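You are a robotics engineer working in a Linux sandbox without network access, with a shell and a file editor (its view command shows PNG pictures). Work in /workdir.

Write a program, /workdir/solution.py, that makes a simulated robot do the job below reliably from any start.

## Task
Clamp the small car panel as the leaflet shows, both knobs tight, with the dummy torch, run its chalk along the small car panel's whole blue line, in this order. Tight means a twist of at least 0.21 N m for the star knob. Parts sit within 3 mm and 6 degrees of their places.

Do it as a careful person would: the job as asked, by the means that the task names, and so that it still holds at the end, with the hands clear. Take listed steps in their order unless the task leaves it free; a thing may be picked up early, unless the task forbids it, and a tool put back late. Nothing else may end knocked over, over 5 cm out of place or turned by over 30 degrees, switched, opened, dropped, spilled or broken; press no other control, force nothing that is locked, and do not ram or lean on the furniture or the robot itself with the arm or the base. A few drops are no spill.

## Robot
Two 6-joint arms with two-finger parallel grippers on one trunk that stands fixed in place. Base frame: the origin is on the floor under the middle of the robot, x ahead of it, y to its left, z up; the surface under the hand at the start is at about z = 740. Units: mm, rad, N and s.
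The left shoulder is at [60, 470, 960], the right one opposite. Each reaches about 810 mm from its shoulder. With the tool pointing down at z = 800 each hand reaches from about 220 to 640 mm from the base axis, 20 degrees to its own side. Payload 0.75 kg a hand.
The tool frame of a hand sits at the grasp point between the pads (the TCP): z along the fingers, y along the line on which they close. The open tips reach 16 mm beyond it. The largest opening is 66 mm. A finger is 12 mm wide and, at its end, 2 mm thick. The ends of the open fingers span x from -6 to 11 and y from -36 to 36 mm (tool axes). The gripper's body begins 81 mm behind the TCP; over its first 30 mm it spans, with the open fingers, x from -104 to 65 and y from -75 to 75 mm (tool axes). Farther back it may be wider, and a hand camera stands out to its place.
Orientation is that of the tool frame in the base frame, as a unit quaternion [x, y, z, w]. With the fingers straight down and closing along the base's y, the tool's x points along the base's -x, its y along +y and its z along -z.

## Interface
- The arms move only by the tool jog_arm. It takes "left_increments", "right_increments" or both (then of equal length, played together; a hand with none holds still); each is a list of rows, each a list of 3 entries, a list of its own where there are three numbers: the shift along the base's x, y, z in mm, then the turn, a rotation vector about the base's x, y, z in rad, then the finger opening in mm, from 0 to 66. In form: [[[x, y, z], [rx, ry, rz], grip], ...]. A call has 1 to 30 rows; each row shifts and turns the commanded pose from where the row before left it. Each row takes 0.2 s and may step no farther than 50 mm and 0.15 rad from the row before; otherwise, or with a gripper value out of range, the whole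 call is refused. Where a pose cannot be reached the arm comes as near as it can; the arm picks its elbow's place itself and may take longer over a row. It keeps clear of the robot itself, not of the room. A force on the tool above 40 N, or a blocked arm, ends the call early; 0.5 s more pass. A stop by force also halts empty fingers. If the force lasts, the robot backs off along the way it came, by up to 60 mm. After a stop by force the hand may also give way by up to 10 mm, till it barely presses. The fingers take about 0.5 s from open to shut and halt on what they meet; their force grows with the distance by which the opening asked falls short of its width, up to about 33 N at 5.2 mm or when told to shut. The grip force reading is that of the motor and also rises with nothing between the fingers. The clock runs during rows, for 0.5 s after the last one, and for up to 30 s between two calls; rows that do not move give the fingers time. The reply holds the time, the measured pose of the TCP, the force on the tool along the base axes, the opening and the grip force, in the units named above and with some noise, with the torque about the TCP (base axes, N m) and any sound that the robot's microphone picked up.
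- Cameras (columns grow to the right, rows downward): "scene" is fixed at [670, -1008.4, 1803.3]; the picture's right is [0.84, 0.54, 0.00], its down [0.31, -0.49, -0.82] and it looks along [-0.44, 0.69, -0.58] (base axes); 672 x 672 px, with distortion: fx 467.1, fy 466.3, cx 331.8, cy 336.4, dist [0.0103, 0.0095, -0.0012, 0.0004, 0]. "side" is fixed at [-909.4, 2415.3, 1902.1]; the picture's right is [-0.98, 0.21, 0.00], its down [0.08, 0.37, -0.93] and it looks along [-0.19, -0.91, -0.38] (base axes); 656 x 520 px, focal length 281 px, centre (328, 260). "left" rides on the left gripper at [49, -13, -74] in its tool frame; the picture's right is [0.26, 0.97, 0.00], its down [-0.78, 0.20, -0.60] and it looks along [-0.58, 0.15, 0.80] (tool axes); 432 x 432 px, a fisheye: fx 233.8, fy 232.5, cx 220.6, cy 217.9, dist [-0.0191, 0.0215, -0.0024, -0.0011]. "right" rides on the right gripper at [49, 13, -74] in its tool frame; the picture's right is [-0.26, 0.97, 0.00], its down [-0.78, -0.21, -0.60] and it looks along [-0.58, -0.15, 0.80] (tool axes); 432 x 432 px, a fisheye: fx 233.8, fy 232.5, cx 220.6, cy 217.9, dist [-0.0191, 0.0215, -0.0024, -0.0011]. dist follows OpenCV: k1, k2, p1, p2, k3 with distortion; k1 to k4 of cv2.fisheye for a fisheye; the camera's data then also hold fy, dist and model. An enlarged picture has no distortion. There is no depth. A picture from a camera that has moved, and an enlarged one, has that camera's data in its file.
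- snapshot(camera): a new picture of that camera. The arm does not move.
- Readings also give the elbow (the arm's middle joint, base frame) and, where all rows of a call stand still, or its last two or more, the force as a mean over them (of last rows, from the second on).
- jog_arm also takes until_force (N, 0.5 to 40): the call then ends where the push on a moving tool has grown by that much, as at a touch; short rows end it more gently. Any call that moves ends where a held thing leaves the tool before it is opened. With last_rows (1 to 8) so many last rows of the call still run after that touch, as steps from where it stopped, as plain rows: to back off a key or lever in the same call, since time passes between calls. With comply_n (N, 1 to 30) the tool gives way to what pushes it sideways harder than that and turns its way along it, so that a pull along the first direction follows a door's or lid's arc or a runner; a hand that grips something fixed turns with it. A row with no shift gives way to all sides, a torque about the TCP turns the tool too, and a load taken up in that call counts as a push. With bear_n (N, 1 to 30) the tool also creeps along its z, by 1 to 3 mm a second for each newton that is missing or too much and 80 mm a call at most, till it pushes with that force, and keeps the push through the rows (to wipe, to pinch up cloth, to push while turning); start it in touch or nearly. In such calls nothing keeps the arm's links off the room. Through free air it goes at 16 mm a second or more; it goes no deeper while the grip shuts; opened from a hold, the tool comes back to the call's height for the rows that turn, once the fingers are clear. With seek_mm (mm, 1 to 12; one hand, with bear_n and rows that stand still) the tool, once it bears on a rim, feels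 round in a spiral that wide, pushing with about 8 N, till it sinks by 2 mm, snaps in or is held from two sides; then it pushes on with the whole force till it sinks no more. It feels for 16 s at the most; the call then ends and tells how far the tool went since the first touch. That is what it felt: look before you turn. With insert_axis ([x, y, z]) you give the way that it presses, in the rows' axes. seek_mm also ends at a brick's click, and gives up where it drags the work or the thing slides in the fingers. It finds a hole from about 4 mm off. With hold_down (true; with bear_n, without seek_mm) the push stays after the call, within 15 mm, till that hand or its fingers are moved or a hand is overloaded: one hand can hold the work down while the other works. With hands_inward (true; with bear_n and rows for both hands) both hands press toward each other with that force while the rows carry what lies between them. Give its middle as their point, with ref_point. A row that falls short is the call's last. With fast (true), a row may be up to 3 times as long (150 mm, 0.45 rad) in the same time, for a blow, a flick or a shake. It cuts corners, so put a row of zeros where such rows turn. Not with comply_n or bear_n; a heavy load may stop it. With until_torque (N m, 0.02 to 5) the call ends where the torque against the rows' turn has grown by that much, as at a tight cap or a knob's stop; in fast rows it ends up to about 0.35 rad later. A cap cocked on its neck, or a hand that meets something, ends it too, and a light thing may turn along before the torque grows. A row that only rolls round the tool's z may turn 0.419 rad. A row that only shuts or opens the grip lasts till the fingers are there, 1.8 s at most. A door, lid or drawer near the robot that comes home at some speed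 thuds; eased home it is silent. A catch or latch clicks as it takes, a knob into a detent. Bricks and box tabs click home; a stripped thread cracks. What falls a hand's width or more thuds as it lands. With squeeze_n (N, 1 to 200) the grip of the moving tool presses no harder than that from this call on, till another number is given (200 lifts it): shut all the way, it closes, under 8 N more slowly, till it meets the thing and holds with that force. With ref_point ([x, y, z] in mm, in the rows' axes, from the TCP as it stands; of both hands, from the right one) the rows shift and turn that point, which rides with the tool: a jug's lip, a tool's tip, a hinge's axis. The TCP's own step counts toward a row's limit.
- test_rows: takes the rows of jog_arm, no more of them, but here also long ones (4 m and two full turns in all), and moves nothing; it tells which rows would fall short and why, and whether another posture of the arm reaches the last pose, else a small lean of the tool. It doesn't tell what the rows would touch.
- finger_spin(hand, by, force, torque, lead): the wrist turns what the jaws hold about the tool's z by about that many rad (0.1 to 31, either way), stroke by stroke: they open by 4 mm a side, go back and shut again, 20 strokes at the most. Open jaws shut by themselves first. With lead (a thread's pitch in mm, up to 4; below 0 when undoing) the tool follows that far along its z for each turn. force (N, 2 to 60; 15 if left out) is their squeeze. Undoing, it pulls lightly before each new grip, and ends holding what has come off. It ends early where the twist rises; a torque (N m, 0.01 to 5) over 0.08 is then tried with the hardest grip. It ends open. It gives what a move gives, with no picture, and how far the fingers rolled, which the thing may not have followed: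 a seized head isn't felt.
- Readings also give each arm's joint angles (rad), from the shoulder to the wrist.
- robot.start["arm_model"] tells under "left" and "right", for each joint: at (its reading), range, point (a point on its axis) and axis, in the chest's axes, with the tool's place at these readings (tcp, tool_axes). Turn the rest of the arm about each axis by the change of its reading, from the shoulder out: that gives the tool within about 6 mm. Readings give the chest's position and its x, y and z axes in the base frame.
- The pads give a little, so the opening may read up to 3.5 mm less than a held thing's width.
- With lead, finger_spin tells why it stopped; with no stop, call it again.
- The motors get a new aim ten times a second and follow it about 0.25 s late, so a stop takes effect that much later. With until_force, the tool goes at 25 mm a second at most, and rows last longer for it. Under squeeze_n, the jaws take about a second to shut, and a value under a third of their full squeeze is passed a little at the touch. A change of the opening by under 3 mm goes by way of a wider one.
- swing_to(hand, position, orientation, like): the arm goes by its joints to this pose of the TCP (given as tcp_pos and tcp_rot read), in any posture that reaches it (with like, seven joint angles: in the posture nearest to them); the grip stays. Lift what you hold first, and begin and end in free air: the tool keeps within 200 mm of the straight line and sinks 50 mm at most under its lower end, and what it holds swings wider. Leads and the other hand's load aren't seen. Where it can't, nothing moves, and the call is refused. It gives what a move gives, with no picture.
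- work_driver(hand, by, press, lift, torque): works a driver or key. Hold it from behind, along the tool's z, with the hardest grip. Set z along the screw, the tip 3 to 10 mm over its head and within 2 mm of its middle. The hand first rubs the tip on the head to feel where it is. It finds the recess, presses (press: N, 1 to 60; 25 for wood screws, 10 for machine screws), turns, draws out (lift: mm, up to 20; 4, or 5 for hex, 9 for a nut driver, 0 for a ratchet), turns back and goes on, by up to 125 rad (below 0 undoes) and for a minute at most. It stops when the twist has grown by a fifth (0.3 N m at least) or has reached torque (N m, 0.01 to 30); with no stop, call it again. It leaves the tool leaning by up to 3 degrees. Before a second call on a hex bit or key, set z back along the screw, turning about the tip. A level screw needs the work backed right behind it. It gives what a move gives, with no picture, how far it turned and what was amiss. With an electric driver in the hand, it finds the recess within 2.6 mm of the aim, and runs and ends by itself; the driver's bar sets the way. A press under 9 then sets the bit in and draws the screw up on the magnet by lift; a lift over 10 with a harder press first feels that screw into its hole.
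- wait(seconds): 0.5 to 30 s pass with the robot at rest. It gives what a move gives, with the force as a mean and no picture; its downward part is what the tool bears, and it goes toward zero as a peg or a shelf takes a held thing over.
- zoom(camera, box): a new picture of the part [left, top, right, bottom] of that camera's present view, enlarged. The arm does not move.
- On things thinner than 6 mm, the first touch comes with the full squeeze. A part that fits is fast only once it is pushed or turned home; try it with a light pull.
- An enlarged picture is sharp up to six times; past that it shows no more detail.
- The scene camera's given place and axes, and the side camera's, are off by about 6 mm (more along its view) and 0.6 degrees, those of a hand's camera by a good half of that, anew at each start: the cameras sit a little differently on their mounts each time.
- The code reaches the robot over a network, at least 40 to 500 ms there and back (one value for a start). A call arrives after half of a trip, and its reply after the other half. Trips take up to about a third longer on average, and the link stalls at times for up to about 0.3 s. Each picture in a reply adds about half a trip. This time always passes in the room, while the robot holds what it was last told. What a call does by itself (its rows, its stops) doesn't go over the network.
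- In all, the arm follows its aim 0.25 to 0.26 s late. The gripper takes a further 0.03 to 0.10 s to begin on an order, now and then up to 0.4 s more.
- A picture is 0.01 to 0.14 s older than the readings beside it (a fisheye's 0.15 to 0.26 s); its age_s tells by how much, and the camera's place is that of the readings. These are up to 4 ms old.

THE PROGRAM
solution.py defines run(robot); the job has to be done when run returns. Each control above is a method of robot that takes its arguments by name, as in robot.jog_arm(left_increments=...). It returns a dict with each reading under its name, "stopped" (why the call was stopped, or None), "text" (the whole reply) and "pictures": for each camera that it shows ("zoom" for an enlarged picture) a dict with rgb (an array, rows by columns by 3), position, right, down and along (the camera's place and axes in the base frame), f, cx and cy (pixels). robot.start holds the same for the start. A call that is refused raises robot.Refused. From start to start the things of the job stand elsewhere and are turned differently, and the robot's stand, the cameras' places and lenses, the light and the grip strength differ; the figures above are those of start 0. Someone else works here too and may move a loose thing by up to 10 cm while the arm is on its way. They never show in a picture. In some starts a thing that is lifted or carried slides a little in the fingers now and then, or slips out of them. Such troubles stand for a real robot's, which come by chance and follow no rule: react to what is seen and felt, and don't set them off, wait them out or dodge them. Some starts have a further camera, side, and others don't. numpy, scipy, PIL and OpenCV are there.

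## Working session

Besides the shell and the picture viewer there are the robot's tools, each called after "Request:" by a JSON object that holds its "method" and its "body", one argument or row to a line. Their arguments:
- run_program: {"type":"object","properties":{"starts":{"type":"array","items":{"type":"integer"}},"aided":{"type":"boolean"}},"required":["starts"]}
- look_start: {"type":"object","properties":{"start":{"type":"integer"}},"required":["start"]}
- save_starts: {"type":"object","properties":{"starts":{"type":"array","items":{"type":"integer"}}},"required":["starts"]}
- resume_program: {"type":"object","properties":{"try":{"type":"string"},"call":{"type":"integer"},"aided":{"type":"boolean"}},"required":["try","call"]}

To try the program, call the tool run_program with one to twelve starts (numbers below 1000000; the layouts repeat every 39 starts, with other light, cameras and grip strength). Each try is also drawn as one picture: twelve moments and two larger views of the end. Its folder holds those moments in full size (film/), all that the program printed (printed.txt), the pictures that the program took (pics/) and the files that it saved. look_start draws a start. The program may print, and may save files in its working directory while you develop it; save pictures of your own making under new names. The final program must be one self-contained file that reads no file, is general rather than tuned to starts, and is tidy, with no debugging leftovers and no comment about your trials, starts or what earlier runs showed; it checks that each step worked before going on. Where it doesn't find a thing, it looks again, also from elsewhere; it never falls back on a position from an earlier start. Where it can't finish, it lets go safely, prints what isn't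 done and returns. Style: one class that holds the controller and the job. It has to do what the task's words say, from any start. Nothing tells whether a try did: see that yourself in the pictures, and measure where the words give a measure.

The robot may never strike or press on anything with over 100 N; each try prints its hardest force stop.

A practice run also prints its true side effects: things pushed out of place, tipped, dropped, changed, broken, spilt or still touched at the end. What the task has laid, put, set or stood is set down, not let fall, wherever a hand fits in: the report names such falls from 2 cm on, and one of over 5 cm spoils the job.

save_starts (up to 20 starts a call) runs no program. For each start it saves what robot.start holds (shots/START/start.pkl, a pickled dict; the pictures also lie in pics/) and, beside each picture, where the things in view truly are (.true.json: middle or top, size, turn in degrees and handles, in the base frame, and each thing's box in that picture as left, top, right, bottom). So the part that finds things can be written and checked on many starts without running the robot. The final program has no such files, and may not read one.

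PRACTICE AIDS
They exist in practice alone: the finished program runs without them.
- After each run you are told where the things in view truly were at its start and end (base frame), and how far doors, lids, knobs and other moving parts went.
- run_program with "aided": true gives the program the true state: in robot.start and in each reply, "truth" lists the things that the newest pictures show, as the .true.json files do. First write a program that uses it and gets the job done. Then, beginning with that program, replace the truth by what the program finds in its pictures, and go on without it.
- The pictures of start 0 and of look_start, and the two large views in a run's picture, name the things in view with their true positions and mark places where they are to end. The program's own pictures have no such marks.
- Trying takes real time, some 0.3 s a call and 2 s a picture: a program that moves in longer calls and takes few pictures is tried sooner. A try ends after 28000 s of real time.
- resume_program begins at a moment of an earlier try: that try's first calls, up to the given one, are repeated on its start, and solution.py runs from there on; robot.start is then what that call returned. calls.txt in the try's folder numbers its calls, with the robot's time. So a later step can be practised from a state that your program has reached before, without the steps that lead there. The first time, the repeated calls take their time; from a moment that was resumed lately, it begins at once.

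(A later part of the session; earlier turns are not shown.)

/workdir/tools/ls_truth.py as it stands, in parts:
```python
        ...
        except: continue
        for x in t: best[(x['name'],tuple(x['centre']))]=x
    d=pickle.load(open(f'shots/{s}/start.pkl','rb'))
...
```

```bash
cd /workdir; cat shots/1/pics/000_scene.true.json | head -c 1500; echo; sed -i "s/for x in t: best/for x in [x for x in t if 'foot_top_z' in x]: best/" tools/ls_truth.py; python3 tools/ls_truth.py
```

```text
{"time_s": 0.0, "things": [{"name": "trim jig", "centre": [496.0, 101.0, 777.0], "size": [300.0, 210.0, 73.0], "yaw": -87.0, "tilt": 0, "foot_top_z": [740.0, 813.0], "box": [90, 362, 135, 380]}, {"name": "jig rail", "centre": [437.0, 485.0, 756.0], "size": [30.0, 178.0, 22.0], "yaw": -90.0, "tilt": 0, "foot_top_z": [745.0, 767.0], "box": [83, 384, 114, 390]}, {"name": "locating pin", "centre": [685.0, 310.0, 758.0], "size": [10.0, 10.0, 36.0], "yaw": -42.0, "tilt": 0, "foot_top_z": [740.0, 776.0]}, {"name": "jig rail", "centre": [437.0, 410.0, 756.0], "size": [30.0, 178.0, 22.0], "yaw": -90.0, "tilt": 0, "foot_top_z": [745.0, 767.0], "box": [88, 381, 119, 385]}, {"name": "locating pin", "centre": [659.0, 51.0, 758.0], "size": [10.0, 10.0, 36.0], "yaw": -130.0, "tilt": 0, "foot_top_z": [740.0, 776.0]}, {"name": "small car panel", "centre": [585.0, 415.0, 771.0], "size": [248.0, 90.0, 52.0], "yaw": -90.0, "tilt": 0, "foot_top_z": [745.0, 797.0], "box": [63, 379, 95, 393]}, {"name": "jig strap", "centre": [532.0, -323.0, 746.0], "size": [24.0, 83.0, 12.0], "yaw": -105.0, "tilt": 0, "foot_top_z": [740.0, 752.0]}, {"name": "jig strap", "centre": [346.0, -155.0, 751.0], "size": [24.0, 83.0, 12.0], "yaw": -155.0, "tilt": 0, "foot_top_z": [745.0, 757.0]}, {"name": "thrust collar", "centre":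 [350.0, 53.0, 744.0], "size": [22.0, 22.0, 8.0], "yaw": 117.0, "tilt": 0, "foot_top_z": [740.0, 748.0]}, {"name": "thrust collar", "centre": [355.0, -323.0, 744.0], "size": [22.0, 22.0, 8.0], "yaw
== 0 L [283.3, 56.6, 1059.8] R [342.7, -239.2, 1072.4] chest [0.1, -0.0, 960.1] scene [  670.  -1008.4  1803.3] (672, 672) 467.1 (432, 432) 233.8 fisheye [60.0, 470.0, 0.0]
   J(505,-5,740|-94) R(409,393,745|-90) p(411,263,745|70) R(408,318,745|-90) p(335,198,745|-71) P(556,322,745|-90) S(396,-266,745|17) S(315,37,740|146) c(313,-321,740|66) c(511,-417,740|-10) K(519,-294,745|-26) K(582,-387,739|77/t6) T(581,-318,745|-90/t1) CT(497,-277,740|-90) PT(456,322,740|-90)
== 1 L [344.9, 75.5, 1000.9] R [348.0, -230.5, 996.6] chest [-0.3, 0.1, 960.0] scene [-779.4 3009.  1552. ] (672, 672) 354.8 (432, 432) 233.8 fisheye [60.0, 470.0, 0.0]
   J(496,101,740|-87) R(437,485,745|-90) p(685,310,740|-42) R(437,410,745|-90) p(659,51,740|-130) P(585,415,745|-90) S(532,-323,740|-105) S(346,-155,745|-155) c(350,53,740|117) c(355,-323,740|34) K(494,-95,745|-102) K(629,-105,740|100) T(540,-214,745|-88/t1) CT(455,-178,740|-88) black plug(543,-495,735|-90/t90)
   {('black plug', (18.0, 21.0, 50.0))}
== 2 L [348.3, 55.3, 1020.4] R [352.1, -223.9, 1047.1] chest [-0.1, 0.1, 959.9] scene [-369.5 2556.8 1524.7] (672, 672) 274.4 (432, 432) 233.8 fisheye [60.0, 470.0, 0.0]
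   J(532,37,740|-93) R(439,423,745|-92) p(300,164,740|-24) R(437,348,745|-92) p(334,144,740|-34) P(585,349,745|-92) S(645,-275,740|-11) S(334,-365,740|-135) c(564,-210,745|-121) c(507,-166,745|-71) K(336,-9,740|1) K(488,-225,745|-5) T(554,-274,745|-90/t1) CT(470,-235,740|-90) PT(485,351,740|-92)
   set()
== 3 L [347.4, 61.8, 1010.5] R [319.2, -152.2, 1049.1] chest [-0.1, 0.3, 960.1] scene [  717.7 -1077.4  1571.8] (672, 672) 493.7 (432, 432) 233.8 fisheye [60.0, 470.0, 0.0]
   J(520,28,740|-89) R(420,436,745|-89) p(292,91,740|16) R(435,371,745|-91) p(349,310,745|161) P(583,374,745|-91) S(341,-46,740|82) S(315,-148,740|155) c(343,-373,740|-180) c(474,-307,745|20) K(371,127,740|-22) K(363,-237,745|151) T(554,-275,745|-90/t1) CT(470,-235,740|-90) PT(483,375,740|-91)
   set()
== 4 L [344.7, 74.1, 960.1] R [312.1, -166.1, 1043.4] chest [0.0, -0.1, 960.1] scene [ 353.  2278.5 1513.5] (672, 672) 305.1 (432, 432) 233.8 fisheye [60.0, 470.0, 0.0]
   J(511,52,740|-91) R(436,460,745|-99) p(312,374,740|-170) R(448,365,745|-89) p(357,-76,740|-52) P(596,372,745|-89) S(307,-324,740|-10) S(397,-185,745|-117) c(312,-94,740|-47) c(513,-196,745|40) K(520,-261,745|161) K(673,-86,740|116) T(565,-276,745|-93/t1) CT(484,-231,740|-93) PT(496,370,740|-89)
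   set()
== 5 L [287.9, 21.1, 1047.4] R [411.4, -296.6, 989.9] chest [-0.0, 0.2, 960.0] scene [-2061.   2387.9  1991.6] (672, 672) 448.5 (432, 432) 233.8 fisheye [60.0, 470.0, 0.0]
   J(536,-62,740|-88) R(423,363,745|-88) R(425,288,745|-88) p(365,9,740|-108) P(573,297,745|-88) S(367,-125,740|9) S(440,-337,745|-93) c(330,-16,740|79) c(498,-411,745|-87) K(488,-471,740|24) K(645,-269,740|158) T(552,-370,745|-89/t1) CT(467,-332,740|-89) black plug(543,-645,735|-90/t90) PT(473,294,740|-88)
   {('black plug', (18.0, 21.0, 50.0))}
== 6 L [342.5, 86.3, 1018.8] R [362.5, -269.4, 984.9] chest [-0.1, 0.0, 960.1] scene [ 781.3 2722.3 2108.2] (672, 672) 441.1 (432, 432) 233.8 fisheye [60.0, 470.0, 0.0]
   J(455,95,740|-90) R(382,470,745|38) p(289,-22,740|-71) R(305,167,740|175) p(457,363,745|-179) P(516,452,745|-86) S(389,-368,740|36) S(319,-201,745|-159) c(258,19,740|-134) K(438,-239,745|-145) K(300,-315,740|46) T(511,-215,745|-90/t1) CT(427,-176,740|-90) black plug(493,-495,735|-90/t90) black plug(493,-595,735|-90/t90)
   {('black plug', (18.0, 21.0, 50.0))}
== 7 L [344.1, 75.4, 980.2] R [352.7, -224.0, 1047.3] chest [0.1, -0.0, 960.1] scene [   6.5 3251.2 1539.2] (672, 672) 432.8 (432, 432) 233.8 fisheye [60.0, 470.0, 0.0]
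   J(505,45,740|-90) R(437,435,745|-90) p(302,188,740|-10) R(437,360,745|-90) P(585,365,745|-90) S(400,-280,745|125) S(310,-199,740|155) c(325,-46,740|108) c(343,-385,740|37) K(665,-66,740|128) T(554,-275,745|-90/t1) CT(470,-235,740|-90) PT(485,365,740|-90)
   set()
== 8 L [274.6, 92.9, 1059.4] R [332.4, -119.9, 1020.1] chest [-0.0, 0.0, 960.1] scene [-722.  3301.6 2077. ] (672, 672) 432.6 (432, 432) 233.8 fisheye [60.0, 470.0, 0.0]
   J(620,81,740|88) R(490,490,745|-87) p(600,261,740|145) R(493,415,745|-87) p(412,343,745|-99) P(641,427,745|-87) S(358,-240,740|-172) S(465,-195,745|-90) c(480,-34,740|5) c(365,8,740|137) K(636,-139,745|119) T(610,-229,745|-90/t1) CT(526,-190,740|-90)
   set()
== 9 L [348.1, 54.8, 1005.2] R [347.5, -232.0, 1076.0] chest [-0.0, 0.0, 960.2] scene [-238.1 2378.8 1951. ] (672, 672) 277.9 (432, 432) 233.8 fisheye [60.0, 470.0, 0.0]
   J(529,46,740|-96) R(445,462,745|-90) p(428,274,745|-155) R(446,387,745|-90) p(372,157,740|83) P(594,393,745|-90) S(662,-221,740|-124) S(455,-413,740|-41) c(606,-365,740|43) c(355,-375,740|-15) K(484,-242,745|-19) K(340,-39,740|153) T(554,-274,745|-90/t1) CT(470,-235,740|-90)
   set()
== 10 L [345.0, 73.8, 1030.8] R [402.7, -310.4, 1045.7] chest [0.1, -0.1, 959.9] scene [-2896.2  2197.4  2210.6] (672, 672) 858.0 (432, 432) 233.8 fisheye [60.0, 470.0, 0.0]
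   J(440,45,740|-88) R(439,446,745|-93) p(316,376,740|28) R(435,372,745|-93) p(496,499,745|92) P(583,368,745|-93) S(377,-407,740|-60) S(601,-364,740|80) c(487,-369,740|147) c(293,-115,740|3) K(645,-220,740|-46) K(623,-96,740|-36) T(554,-275,745|-90/t1) CT(470,-235,740|-90) black plug(543,-545,735|-90/t90)
   {('black plug', (18.0, 21.0, 50.0))}
== 11 L [334.8, 114.2, 1005.9] R [359.0, -212.8, 1046.2] chest [0.1, 0.1, 960.1] scene [-2436.2  2688.8  2269.9] (672, 672) 631.3 (432, 432) 233.8 fisheye [60.0, 470.0, 0.0]
   J(520,89,740|89) R(393,486,745|-94) p(325,101,740|115) R(387,411,745|-94) p(276,135,740|-119) P(535,404,745|-94) S(463,-343,740|-69) S(299,14,740|77) c(435,-232,745|95) c(396,-177,745|-176) K(372,162,740|22) K(351,-55,740|134) T(504,-225,745|-90/t1) CT(420,-185,740|-90) PT(435,412,740|-94) black plug(493,-495,735|-90/t90)
   {('black plug', (18.0, 21.0, 50.0))}
== 12 L [330.0, 127.9, 1023.5] R [364.7, -204.3, 1029.1] chest [0.0, -0.0, 959.9] scene [ 706.2 -933.9 1853.2] (672, 672) 515.7 (432, 432) 233.8 fisheye [60.0, 470.0, 0.0]
   J(522,38,740|-88) R(428,445,745|-85) p(338,482,745|71) R(435,370,745|-85) p(524,286,745|17) P(581,388,745|-85) S(339,84,740|-59) S(329,-81,740|146) c(367,-253,745|6) c(333,-384,740|-164) K(325,-186,739|-1/t6) K(508,-265,745|180) T(554,-275,745|-90/t1) CT(470,-235,740|-90) PT(482,380,740|-85)
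   set()
== 13 L [281.0, 69.2, 1043.1] R [348.2, -232.0, 1076.0] chest [0.1, 0.1, 959.9] scene [ 833.5 -947.7 1603.1] (672, 672) 538.6 (432, 432) 233.8 fisheye [60.0, 470.0, 0.0]
   J(548,51,740|-92) R(445,456,745|-91) p(483,279,745|27) R(444,381,745|-91) p(340,148,740|60) P(592,382,745|-91) S(441,-220,745|165) S(662,-181,740|-145) c(320,21,740|-85) c(474,-374,740|-118) K(383,-360,740|65) K(349,-160,745|178) T(554,-274,745|-90/t1) CT(470,-235,740|-90)
   set()
== 14 L [349.4, 52.2, 1015.4] R [432.1, -261.6, 1003.5] chest [-0.1, 0.0, 959.9] scene [  13.5 2374.1 1758.5] (672, 672) 293.4 (432, 432) 233.8 fisheye [60.0, 470.0, 0.0]
   J(537,34,740|-86) R(403,465,745|-89) p(363,7,740|-87) R(404,390,745|-89) p(315,83,740|87) P(552,398,745|-89) S(435,-405,740|-114) S(478,-237,745|-27) c(696,-199,740|63) c(383,-187,745|44) K(660,-271,740|122) K(340,-79,740|81) T(557,-286,745|-91/t1) CT(474,-244,740|-91) black plug(543,-545,735|-90/t90)
   {('black plug', (18.0, 21.0, 50.0))}
== 15 L [349.3, 46.7, 959.4] R [410.3, -330.8, 994.4] chest [0.0, -0.0, 960.2] scene [-121.7   -8.  1505.4] (672, 672) 329.5 (432, 432) 233.8 fisheye [60.0, 470.0, 0.0]
   J(526,-58,740|-95) R(360,8,740|-175) p(320,-142,740|-110) R(451,327,745|24) p(494,211,745|37) P(586,286,745|-90) S(562,-474,740|86) S(647,-334,740|-92) c(293,-245,740|152) c(305,-179,740|94) K(383,-522,740|-38) K(654,-262,740|-33) T(554,-375,745|-90/t1) CT(470,-335,740|-90) PT(486,287,740|-90) black plug(543,-645,735|-90/t90)
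   {('black plug', (18.0, 21.0, 50.0))}
== 16 L [280.8, 69.1, 1048.2] R [359.1, -332.0, 1052.3] chest [0.0, 0.1, 960.1] scene [ 140.3 2297.6 1587.3] (672, 672) 307.9 (432, 432) 233.8 fisheye [60.0, 470.0, 0.0]
   J(512,1,740|-89) R(425,394,745|-90) p(348,-49,740|134) R(425,319,745|-90) p(366,263,745|-144) P(573,325,745|-90) S(314,-404,740|-177) S(426,-313,745|-92) c(380,-425,740|84) c(335,-98,740|56) K(426,-239,745|-180) K(310,-179,740|-154) T(558,-321,745|-90/t1) CT(475,-280,740|-90) PT(473,324,740|-90)
   set()
== 17 L [337.0, 106.0, 998.6] R [352.6, -224.4, 1076.1] chest [0.2, -0.1, 960.1] scene [-1610.8  2404.   1862.5] (672, 672) 280.8 (432, 432) 233.8 fisheye [60.0, 470.0, 0.0]
   J(511,89,740|-1) R(429,507,745|-96) p(373,563,745|-103) R(383,235,740|87) p(761,350,740|-131) P(569,422,745|-96) S(315,0,740|-174) S(469,-161,745|73) c(492,-291,740|-116) c(553,-338,740|-154) K(334,-355,740|-93) K(357,-127,745|111) T(508,-224,745|-91/t1) CT(424,-183,740|-91) PT(470,432,740|-96)
   set()
== 18 L [350.2, 39.9, 960.8] R [356.2, -387.1, 1071.5] chest [0.1, -0.0, 960.0] scene [-1038.9  3211.2  1952.5] (672, 672) 438.2 (432, 432) 233.8 fisheye [60.0, 470.0, 0.0]
   J(524,-9,740|19) R(431,373,745|-85) p(322,83,740|-94) R(437,299,745|-85) p(299,-81,740|-38) P(584,315,745|-85) S(353,-465,740|-90) S(475,-457,740|69) c(498,-200,745|97) c(309,-348,740|39) K(443,-269,745|27) K(664,-227,740|-98) T(567,-316,745|-91/t1) CT(484,-274,740|-91) PT(484,307,740|-85)
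   set()
== 19 L [348.2, 56.6, 1014.1] R [375.0, -273.0, 1052.9] chest [0.1, 0.1, 960.1] scene [ 140.9 2370.1 1702.5] (672, 672) 314.3 (432, 432) 233.8 fisheye [60.0, 470.0, 0.0]
   J(495,34,740|-88) R(446,430,745|-91) p(325,38,740|-159) R(445,355,745|-91) p(291,329,740|90) P(593,357,745|-91) S(458,-259,745|82) S(657,-207,740|119) c(367,-255,745|-171) c(318,-114,740|-90) K(314,-255,740|14) K(337,-61,740|103) T(554,-275,745|-90/t1) CT(470,-235,740|-90) PT(493,359,740|-91) black plug(543,-545,735|-90/t90)
   {('black plug', (18.0, 21.0, 50.0))}
```

```bash
cd /workdir; cat > tools/common.py <<'EOF'
import json,pickle,numpy as np,cv2,glob
def load_start(s): return pickle.load(open(f'/workdir/shots/{s}/start.pkl','rb'))
def truth(s):
    best={}
    for c in ['scene','left','right','side']:
        try: t=json.load(open(f'/workdir/shots/{s}/pics/000_{c}.true.json'))['things']
        except: continue
        for x in t:
            if 'foot_top_z' in x: best[(x['name'],tuple(x['centre']))]=x
    return list(best.values())
def save(name,rgb): cv2.imwrite(name,np.ascontiguousarray(rgb[...,::-1]) if rgb.ndim==3 else rgb)
def mosaic(ims,cols,size=None,labels=None):
    if size: ims=[cv2.resize(i,(size,size) if np.isscalar(size) else size,interpolation=cv2.INTER_AREA) for i in ims]
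    ims=[np.ascontiguousarray(i if i.ndim==3 else np.dstack([i]*3)) for i in ims]
    h=max(i.shape[0] for i in ims); w=max(i.shape[1] for i in ims)
    rows=(len(ims)+cols-1)//cols
    out=np.zeros((rows*h,cols*w,3),np.uint8)
    for k,i in enumerate(ims):
        i=i.copy()
        if labels is not None:
            cv2.putText(i,str(labels[k]),(3,14),cv2.FONT_HERSHEY_SIMPLEX,0.5,(0,0,0),3);cv2.putText(i,str(labels[k]),(3,14),cv2.FONT_HERSHEY_SIMPLEX,0.5,(255,255,0),1)
        out[k//cols*h:k//cols*h+i.shape[0],k%cols*w:k%cols*w+i.shape[1]]=i
    return out
def load_pic(path):
    d=json.load(open(path[:-4]+'.json')); d={k:(np.array(v) if isinstance(v,list) else v) for k,v in d.items()}
    d['rgb']=cv2.imread(path)[...,::-1].copy(); return d
EOF
python3 - <<'EOF'
import sys; sys.path.insert(0,'tools')
from common import *
ds=[load_start(s) for s in range(20)]
save('tmp/scenes.png',mosaic([d['pictures']['scene']['rgb'] for d in ds],5,380,range(20)))
save('tmp/lefts.png',mosaic([d['pictures']['left']['rgb'] for d in ds],5,380,range(20)))
save('tmp/rights.png',mosaic([d['pictures']['right']['rgb'] for d in ds],5,380,range(20)))
for d in ds:
    p=d['pictures']['left'];q=d['pictures']['right']; print(p['cx'],p['cy'],p['fy'],p['dist'],q['cx'],q['f'],q['dist'],list(d['pictures']))
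EOF
```

```text
220.6 217.9 232.5 [-0.0191  0.0215 -0.0024 -0.0011] 220.6 233.8 [-0.0191  0.0215 -0.0024 -0.0011] ['scene', 'right', 'left', 'side']
220.6 217.9 232.5 [-0.0191  0.0215 -0.0024 -0.0011] 220.6 233.8 [-0.0191  0.0215 -0.0024 -0.0011] ['scene', 'right', 'left', 'side']
220.6 217.9 232.5 [-0.0191  0.0215 -0.0024 -0.0011] 220.6 233.8 [-0.0191  0.0215 -0.0024 -0.0011] ['scene', 'right', 'left', 'side']
220.6 217.9 232.5 [-0.0191  0.0215 -0.0024 -0.0011] 220.6 233.8 [-0.0191  0.0215 -0.0024 -0.0011] ['scene', 'right', 'left', 'side']
220.6 217.9 232.5 [-0.0191  0.0215 -0.0024 -0.0011] 220.6 233.8 [-0.0191  0.0215 -0.0024 -0.0011] ['scene', 'right', 'left', 'side']
220.6 217.9 232.5 [-0.0191  0.0215 -0.0024 -0.0011] 220.6 233.8 [-0.0191  0.0215 -0.0024 -0.0011] ['scene', 'right', 'left', 'side']
220.6 217.9 232.5 [-0.0191  0.0215 -0.0024 -0.0011] 220.6 233.8 [-0.0191  0.0215 -0.0024 -0.0011] ['scene', 'right', 'left', 'side']
220.6 217.9 232.5 [-0.0191  0.0215 -0.0024 -0.0011] 220.6 233.8 [-0.0191  0.0215 -0.0024 -0.0011] ['scene', 'right', 'left', 'side']
220.6 217.9 232.5 [-0.0191  0.0215 -0.0024 -0.0011] 220.6 233.8 [-0.0191  0.0215 -0.0024 -0.0011] ['scene', 'right', 'left', 'side']
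220.6 217.9 232.5 [-0.0191  0.0215 -0.0024 -0.0011] 220.6 233.8 [-0.0191  0.0215 -0.0024 -0.0011] ['scene', 'right', 'left', 'side']
220.6 217.9 232.5 [-0.0191  0.0215 -0.0024 -0.0011] 220.6 233.8 [-0.0191  0.0215 -0.0024 -0.0011] ['scene', 'right', 'left', 'side']
220.6 217.9 232.5 [-0.0191  0.0215 -0.0024 -0.0011] 220.6 233.8 [-0.0191  0.0215 -0.0024 -0.0011] ['scene', 'right', 'left', 'side']
220.6 217.9 232.5 [-0.0191  0.0215 -0.0024 -0.0011] 220.6 233.8 [-0.0191  0.0215 -0.0024 -0.0011] ['scene', 'right', 'left', 'side']
220.6 217.9 232.5 [-0.0191  0.0215 -0.0024 -0.0011] 220.6 233.8 [-0.0191  0.0215 -0.0024 -0.0011] ['scene', 'right', 'left', 'side']
220.6 217.9 232.5 [-0.0191  0.0215 -0.0024 -0.0011] 220.6 233.8 [-0.0191  0.0215 -0.0024 -0.0011] ['scene', 'right', 'left', 'side']
220.6 217.9 232.5 [-0.0191  0.0215 -0.0024 -0.0011] 220.6 233.8 [-0.0191  0.0215 -0.0024 -0.0011] ['scene', 'right', 'left', 'side']
220.6 217.9 232.5 [-0.0191  0.0215 -0.0024 -0.0011] 220.6 233.8 [-0.0191  0.0215 -0.0024 -0.0011] ['scene', 'right', 'left', 'side']
220.6 217.9 232.5 [-0.0191  0.0215 -0.0024 -0.0011] 220.6 233.8 [-0.0191  0.0215 -0.0024 -0.0011] ['scene', 'right', 'left', 'side']
220.6 217.9 232.5 [-0.0191  0.0215 -0.0024 -0.0011] 220.6 233.8 [-0.0191  0.0215 -0.0024 -0.0011] ['scene', 'right', 'left', 'side']
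220.6 217.9 232.5 [-0.0191  0.0215 -0.0024 -0.0011] 220.6 233.8 [-0.0191  0.0215 -0.0024 -0.0011] ['scene', 'right', 'left', 'side']
```

View /workdir/tmp/scenes.png

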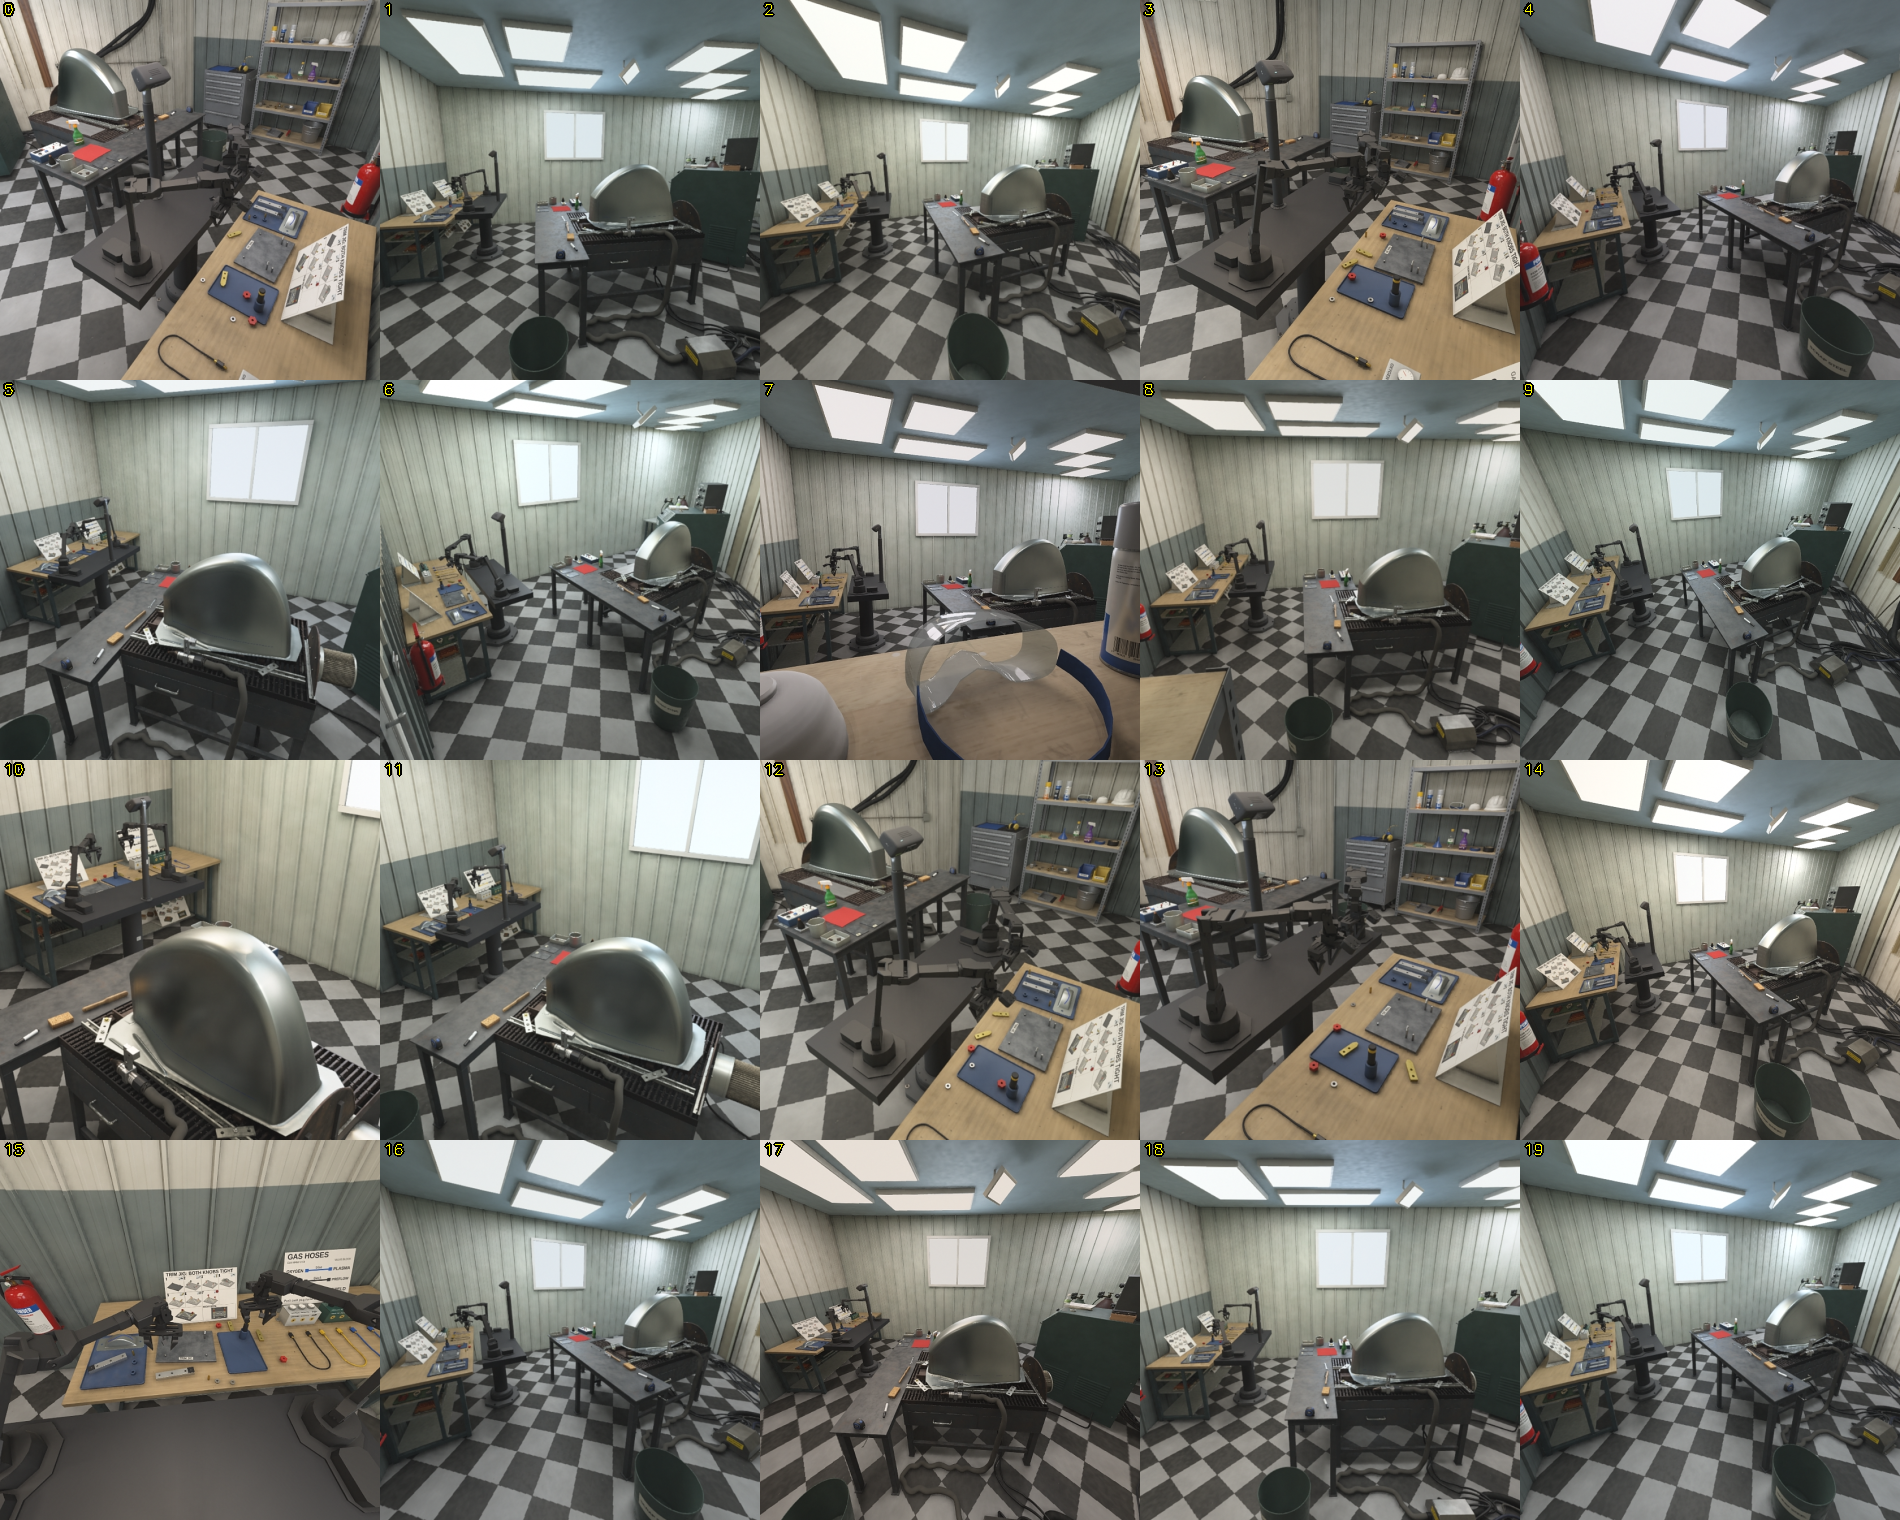

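View /workdir/tmp/lefts.png

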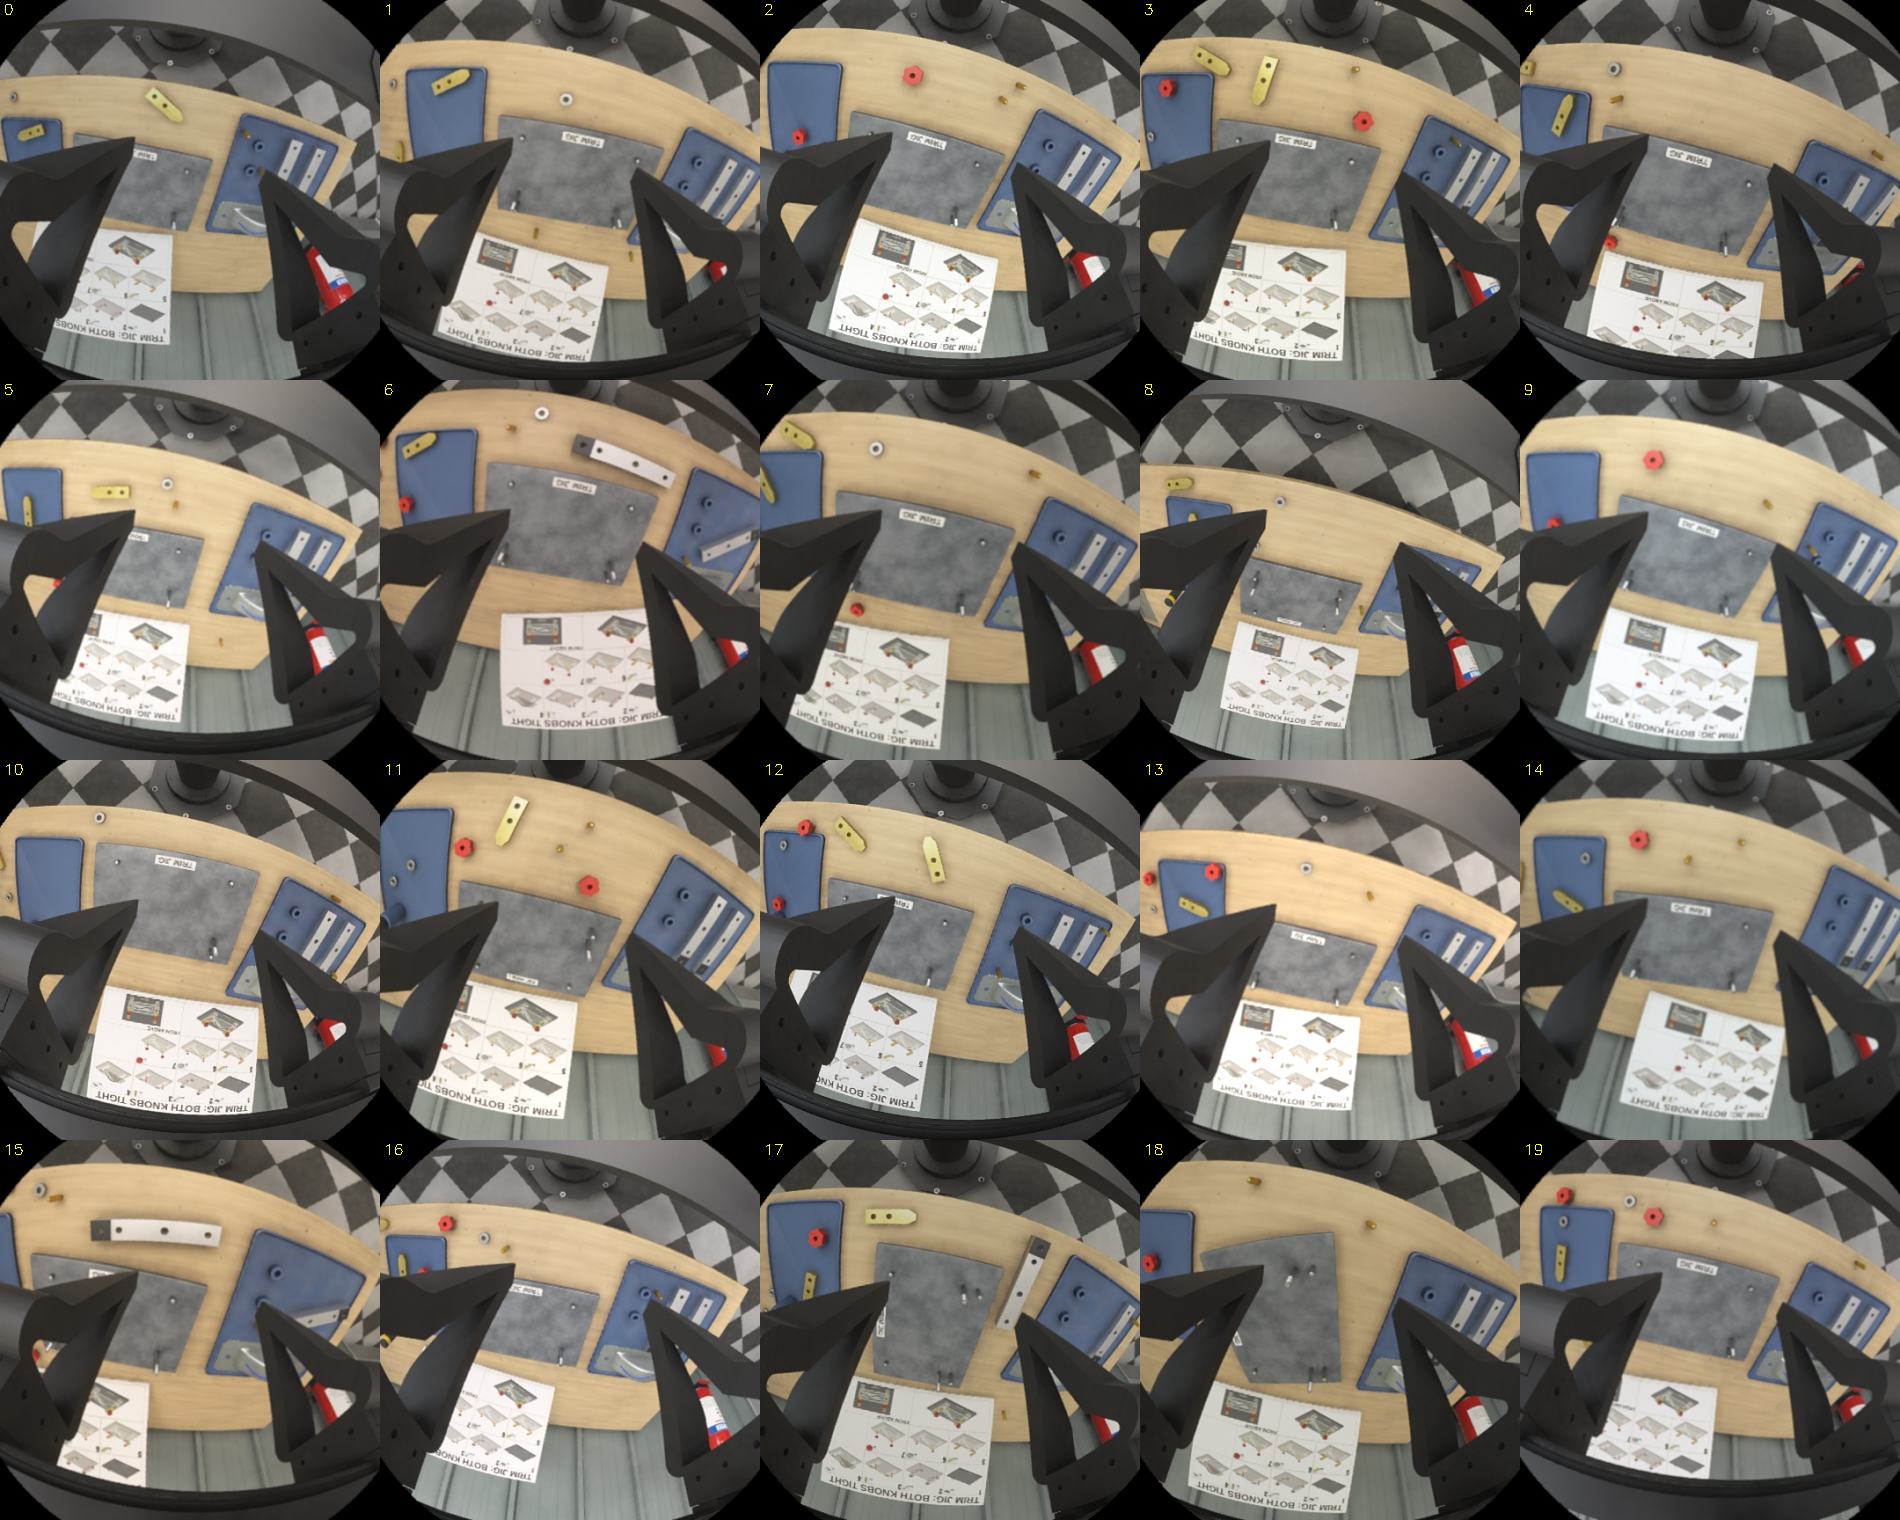

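View /workdir/tmp/rights.png

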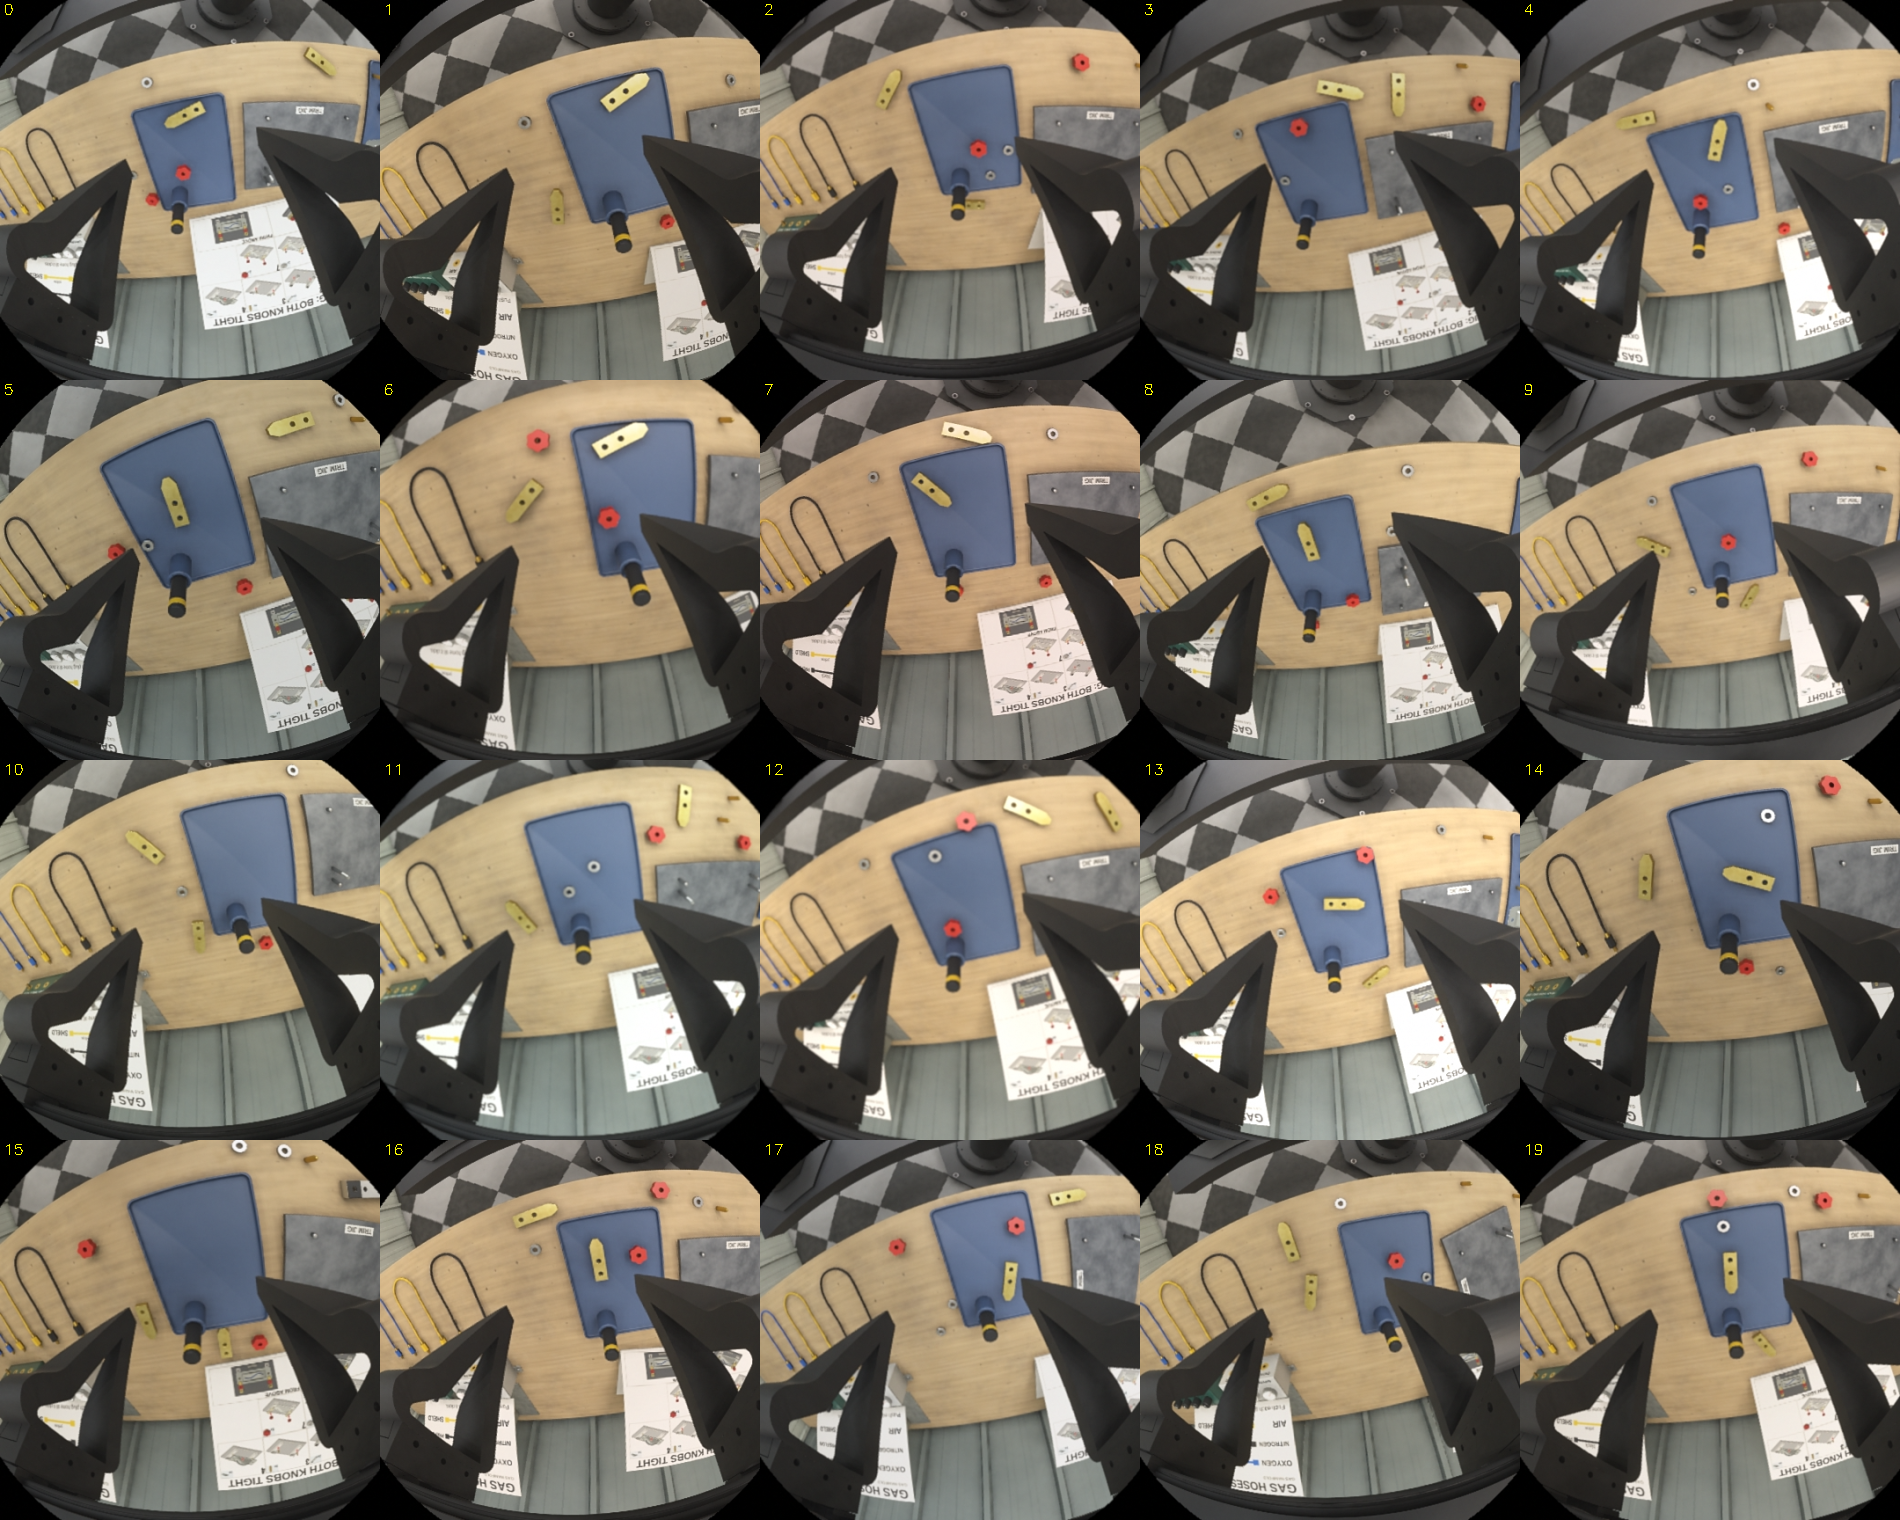

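```bash
cd /workdir; cat > solution.py <<'EOF'
import numpy as np, time, os, sys
from scipy.spatial.transform import Rotation as Rot
np.set_printoptions(precision=2,suppress=True,linewidth=200)
def run(robot):
    print(os.getcwd(), os.listdir('.'), os.cpu_count())
    def jog(h, d, r=(0,0,0), g=66, n=1, still=0, **kw):
        rows=[[list(np.array(d,float)/n), list(np.array(r,float)/n), g] for _ in range(n)]+[[[0,0,0],[0,0,0],g]]*still
        t=time.time()
        o=robot.jog_arm(**{h+'_increments':rows},**kw)
        print(d,r,'->',o['time'],o[h+'_tcp_pos'],o[h+'_tcp_rot'],o[h+'_ft_force'],o[h+'_joint angles'],o['stopped'],list(o['pictures']),round(time.time()-t,2))
        return o
    print(robot.start['truth'][:2])
    o=jog('left',(0,0,0))
    print(o['text']); print([k for k in o])
    jog('left',(0,0,0))
    jog('left',(200,0,-100),n=8)
    jog('left',(0,0,0))
    jog('left',(0,0,0),n=5)
    for i in range(8): jog('left',(1,0,0))
    for i in range(8): jog('left',(-1,0,0))
    for i in range(8): jog('left',(0,1,0))
    for i in range(8): jog('left',(0,0,1))
    for i in range(8): jog('left',(0,0,-1))
    t=time.time();o=robot.snapshot(camera='left');print(time.time()-t)
    print(o['text'],[k for k in o]); print({k:v for k,v in o['pictures']['left'].items() if k!='rgb'})
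    print(o['truth'])
    jog('left',(100,-30,20),r=(0,-0.4,0),n=8)
    t=time.time();o=robot.snapshot(camera='left');print(time.time()-t)
    for b in [[110,110,330,330],[130,130,230,230],[210,130,310,230],[130,210,230,310],[210,210,310,310]]:
        t=time.time();o=robot.zoom(camera='left',box=b);print(time.time()-t)
        print(o['text']); print({k:v for k,v in o['pictures']['zoom'].items() if k!='rgb'})
EOF
```

```text
(no output)
```

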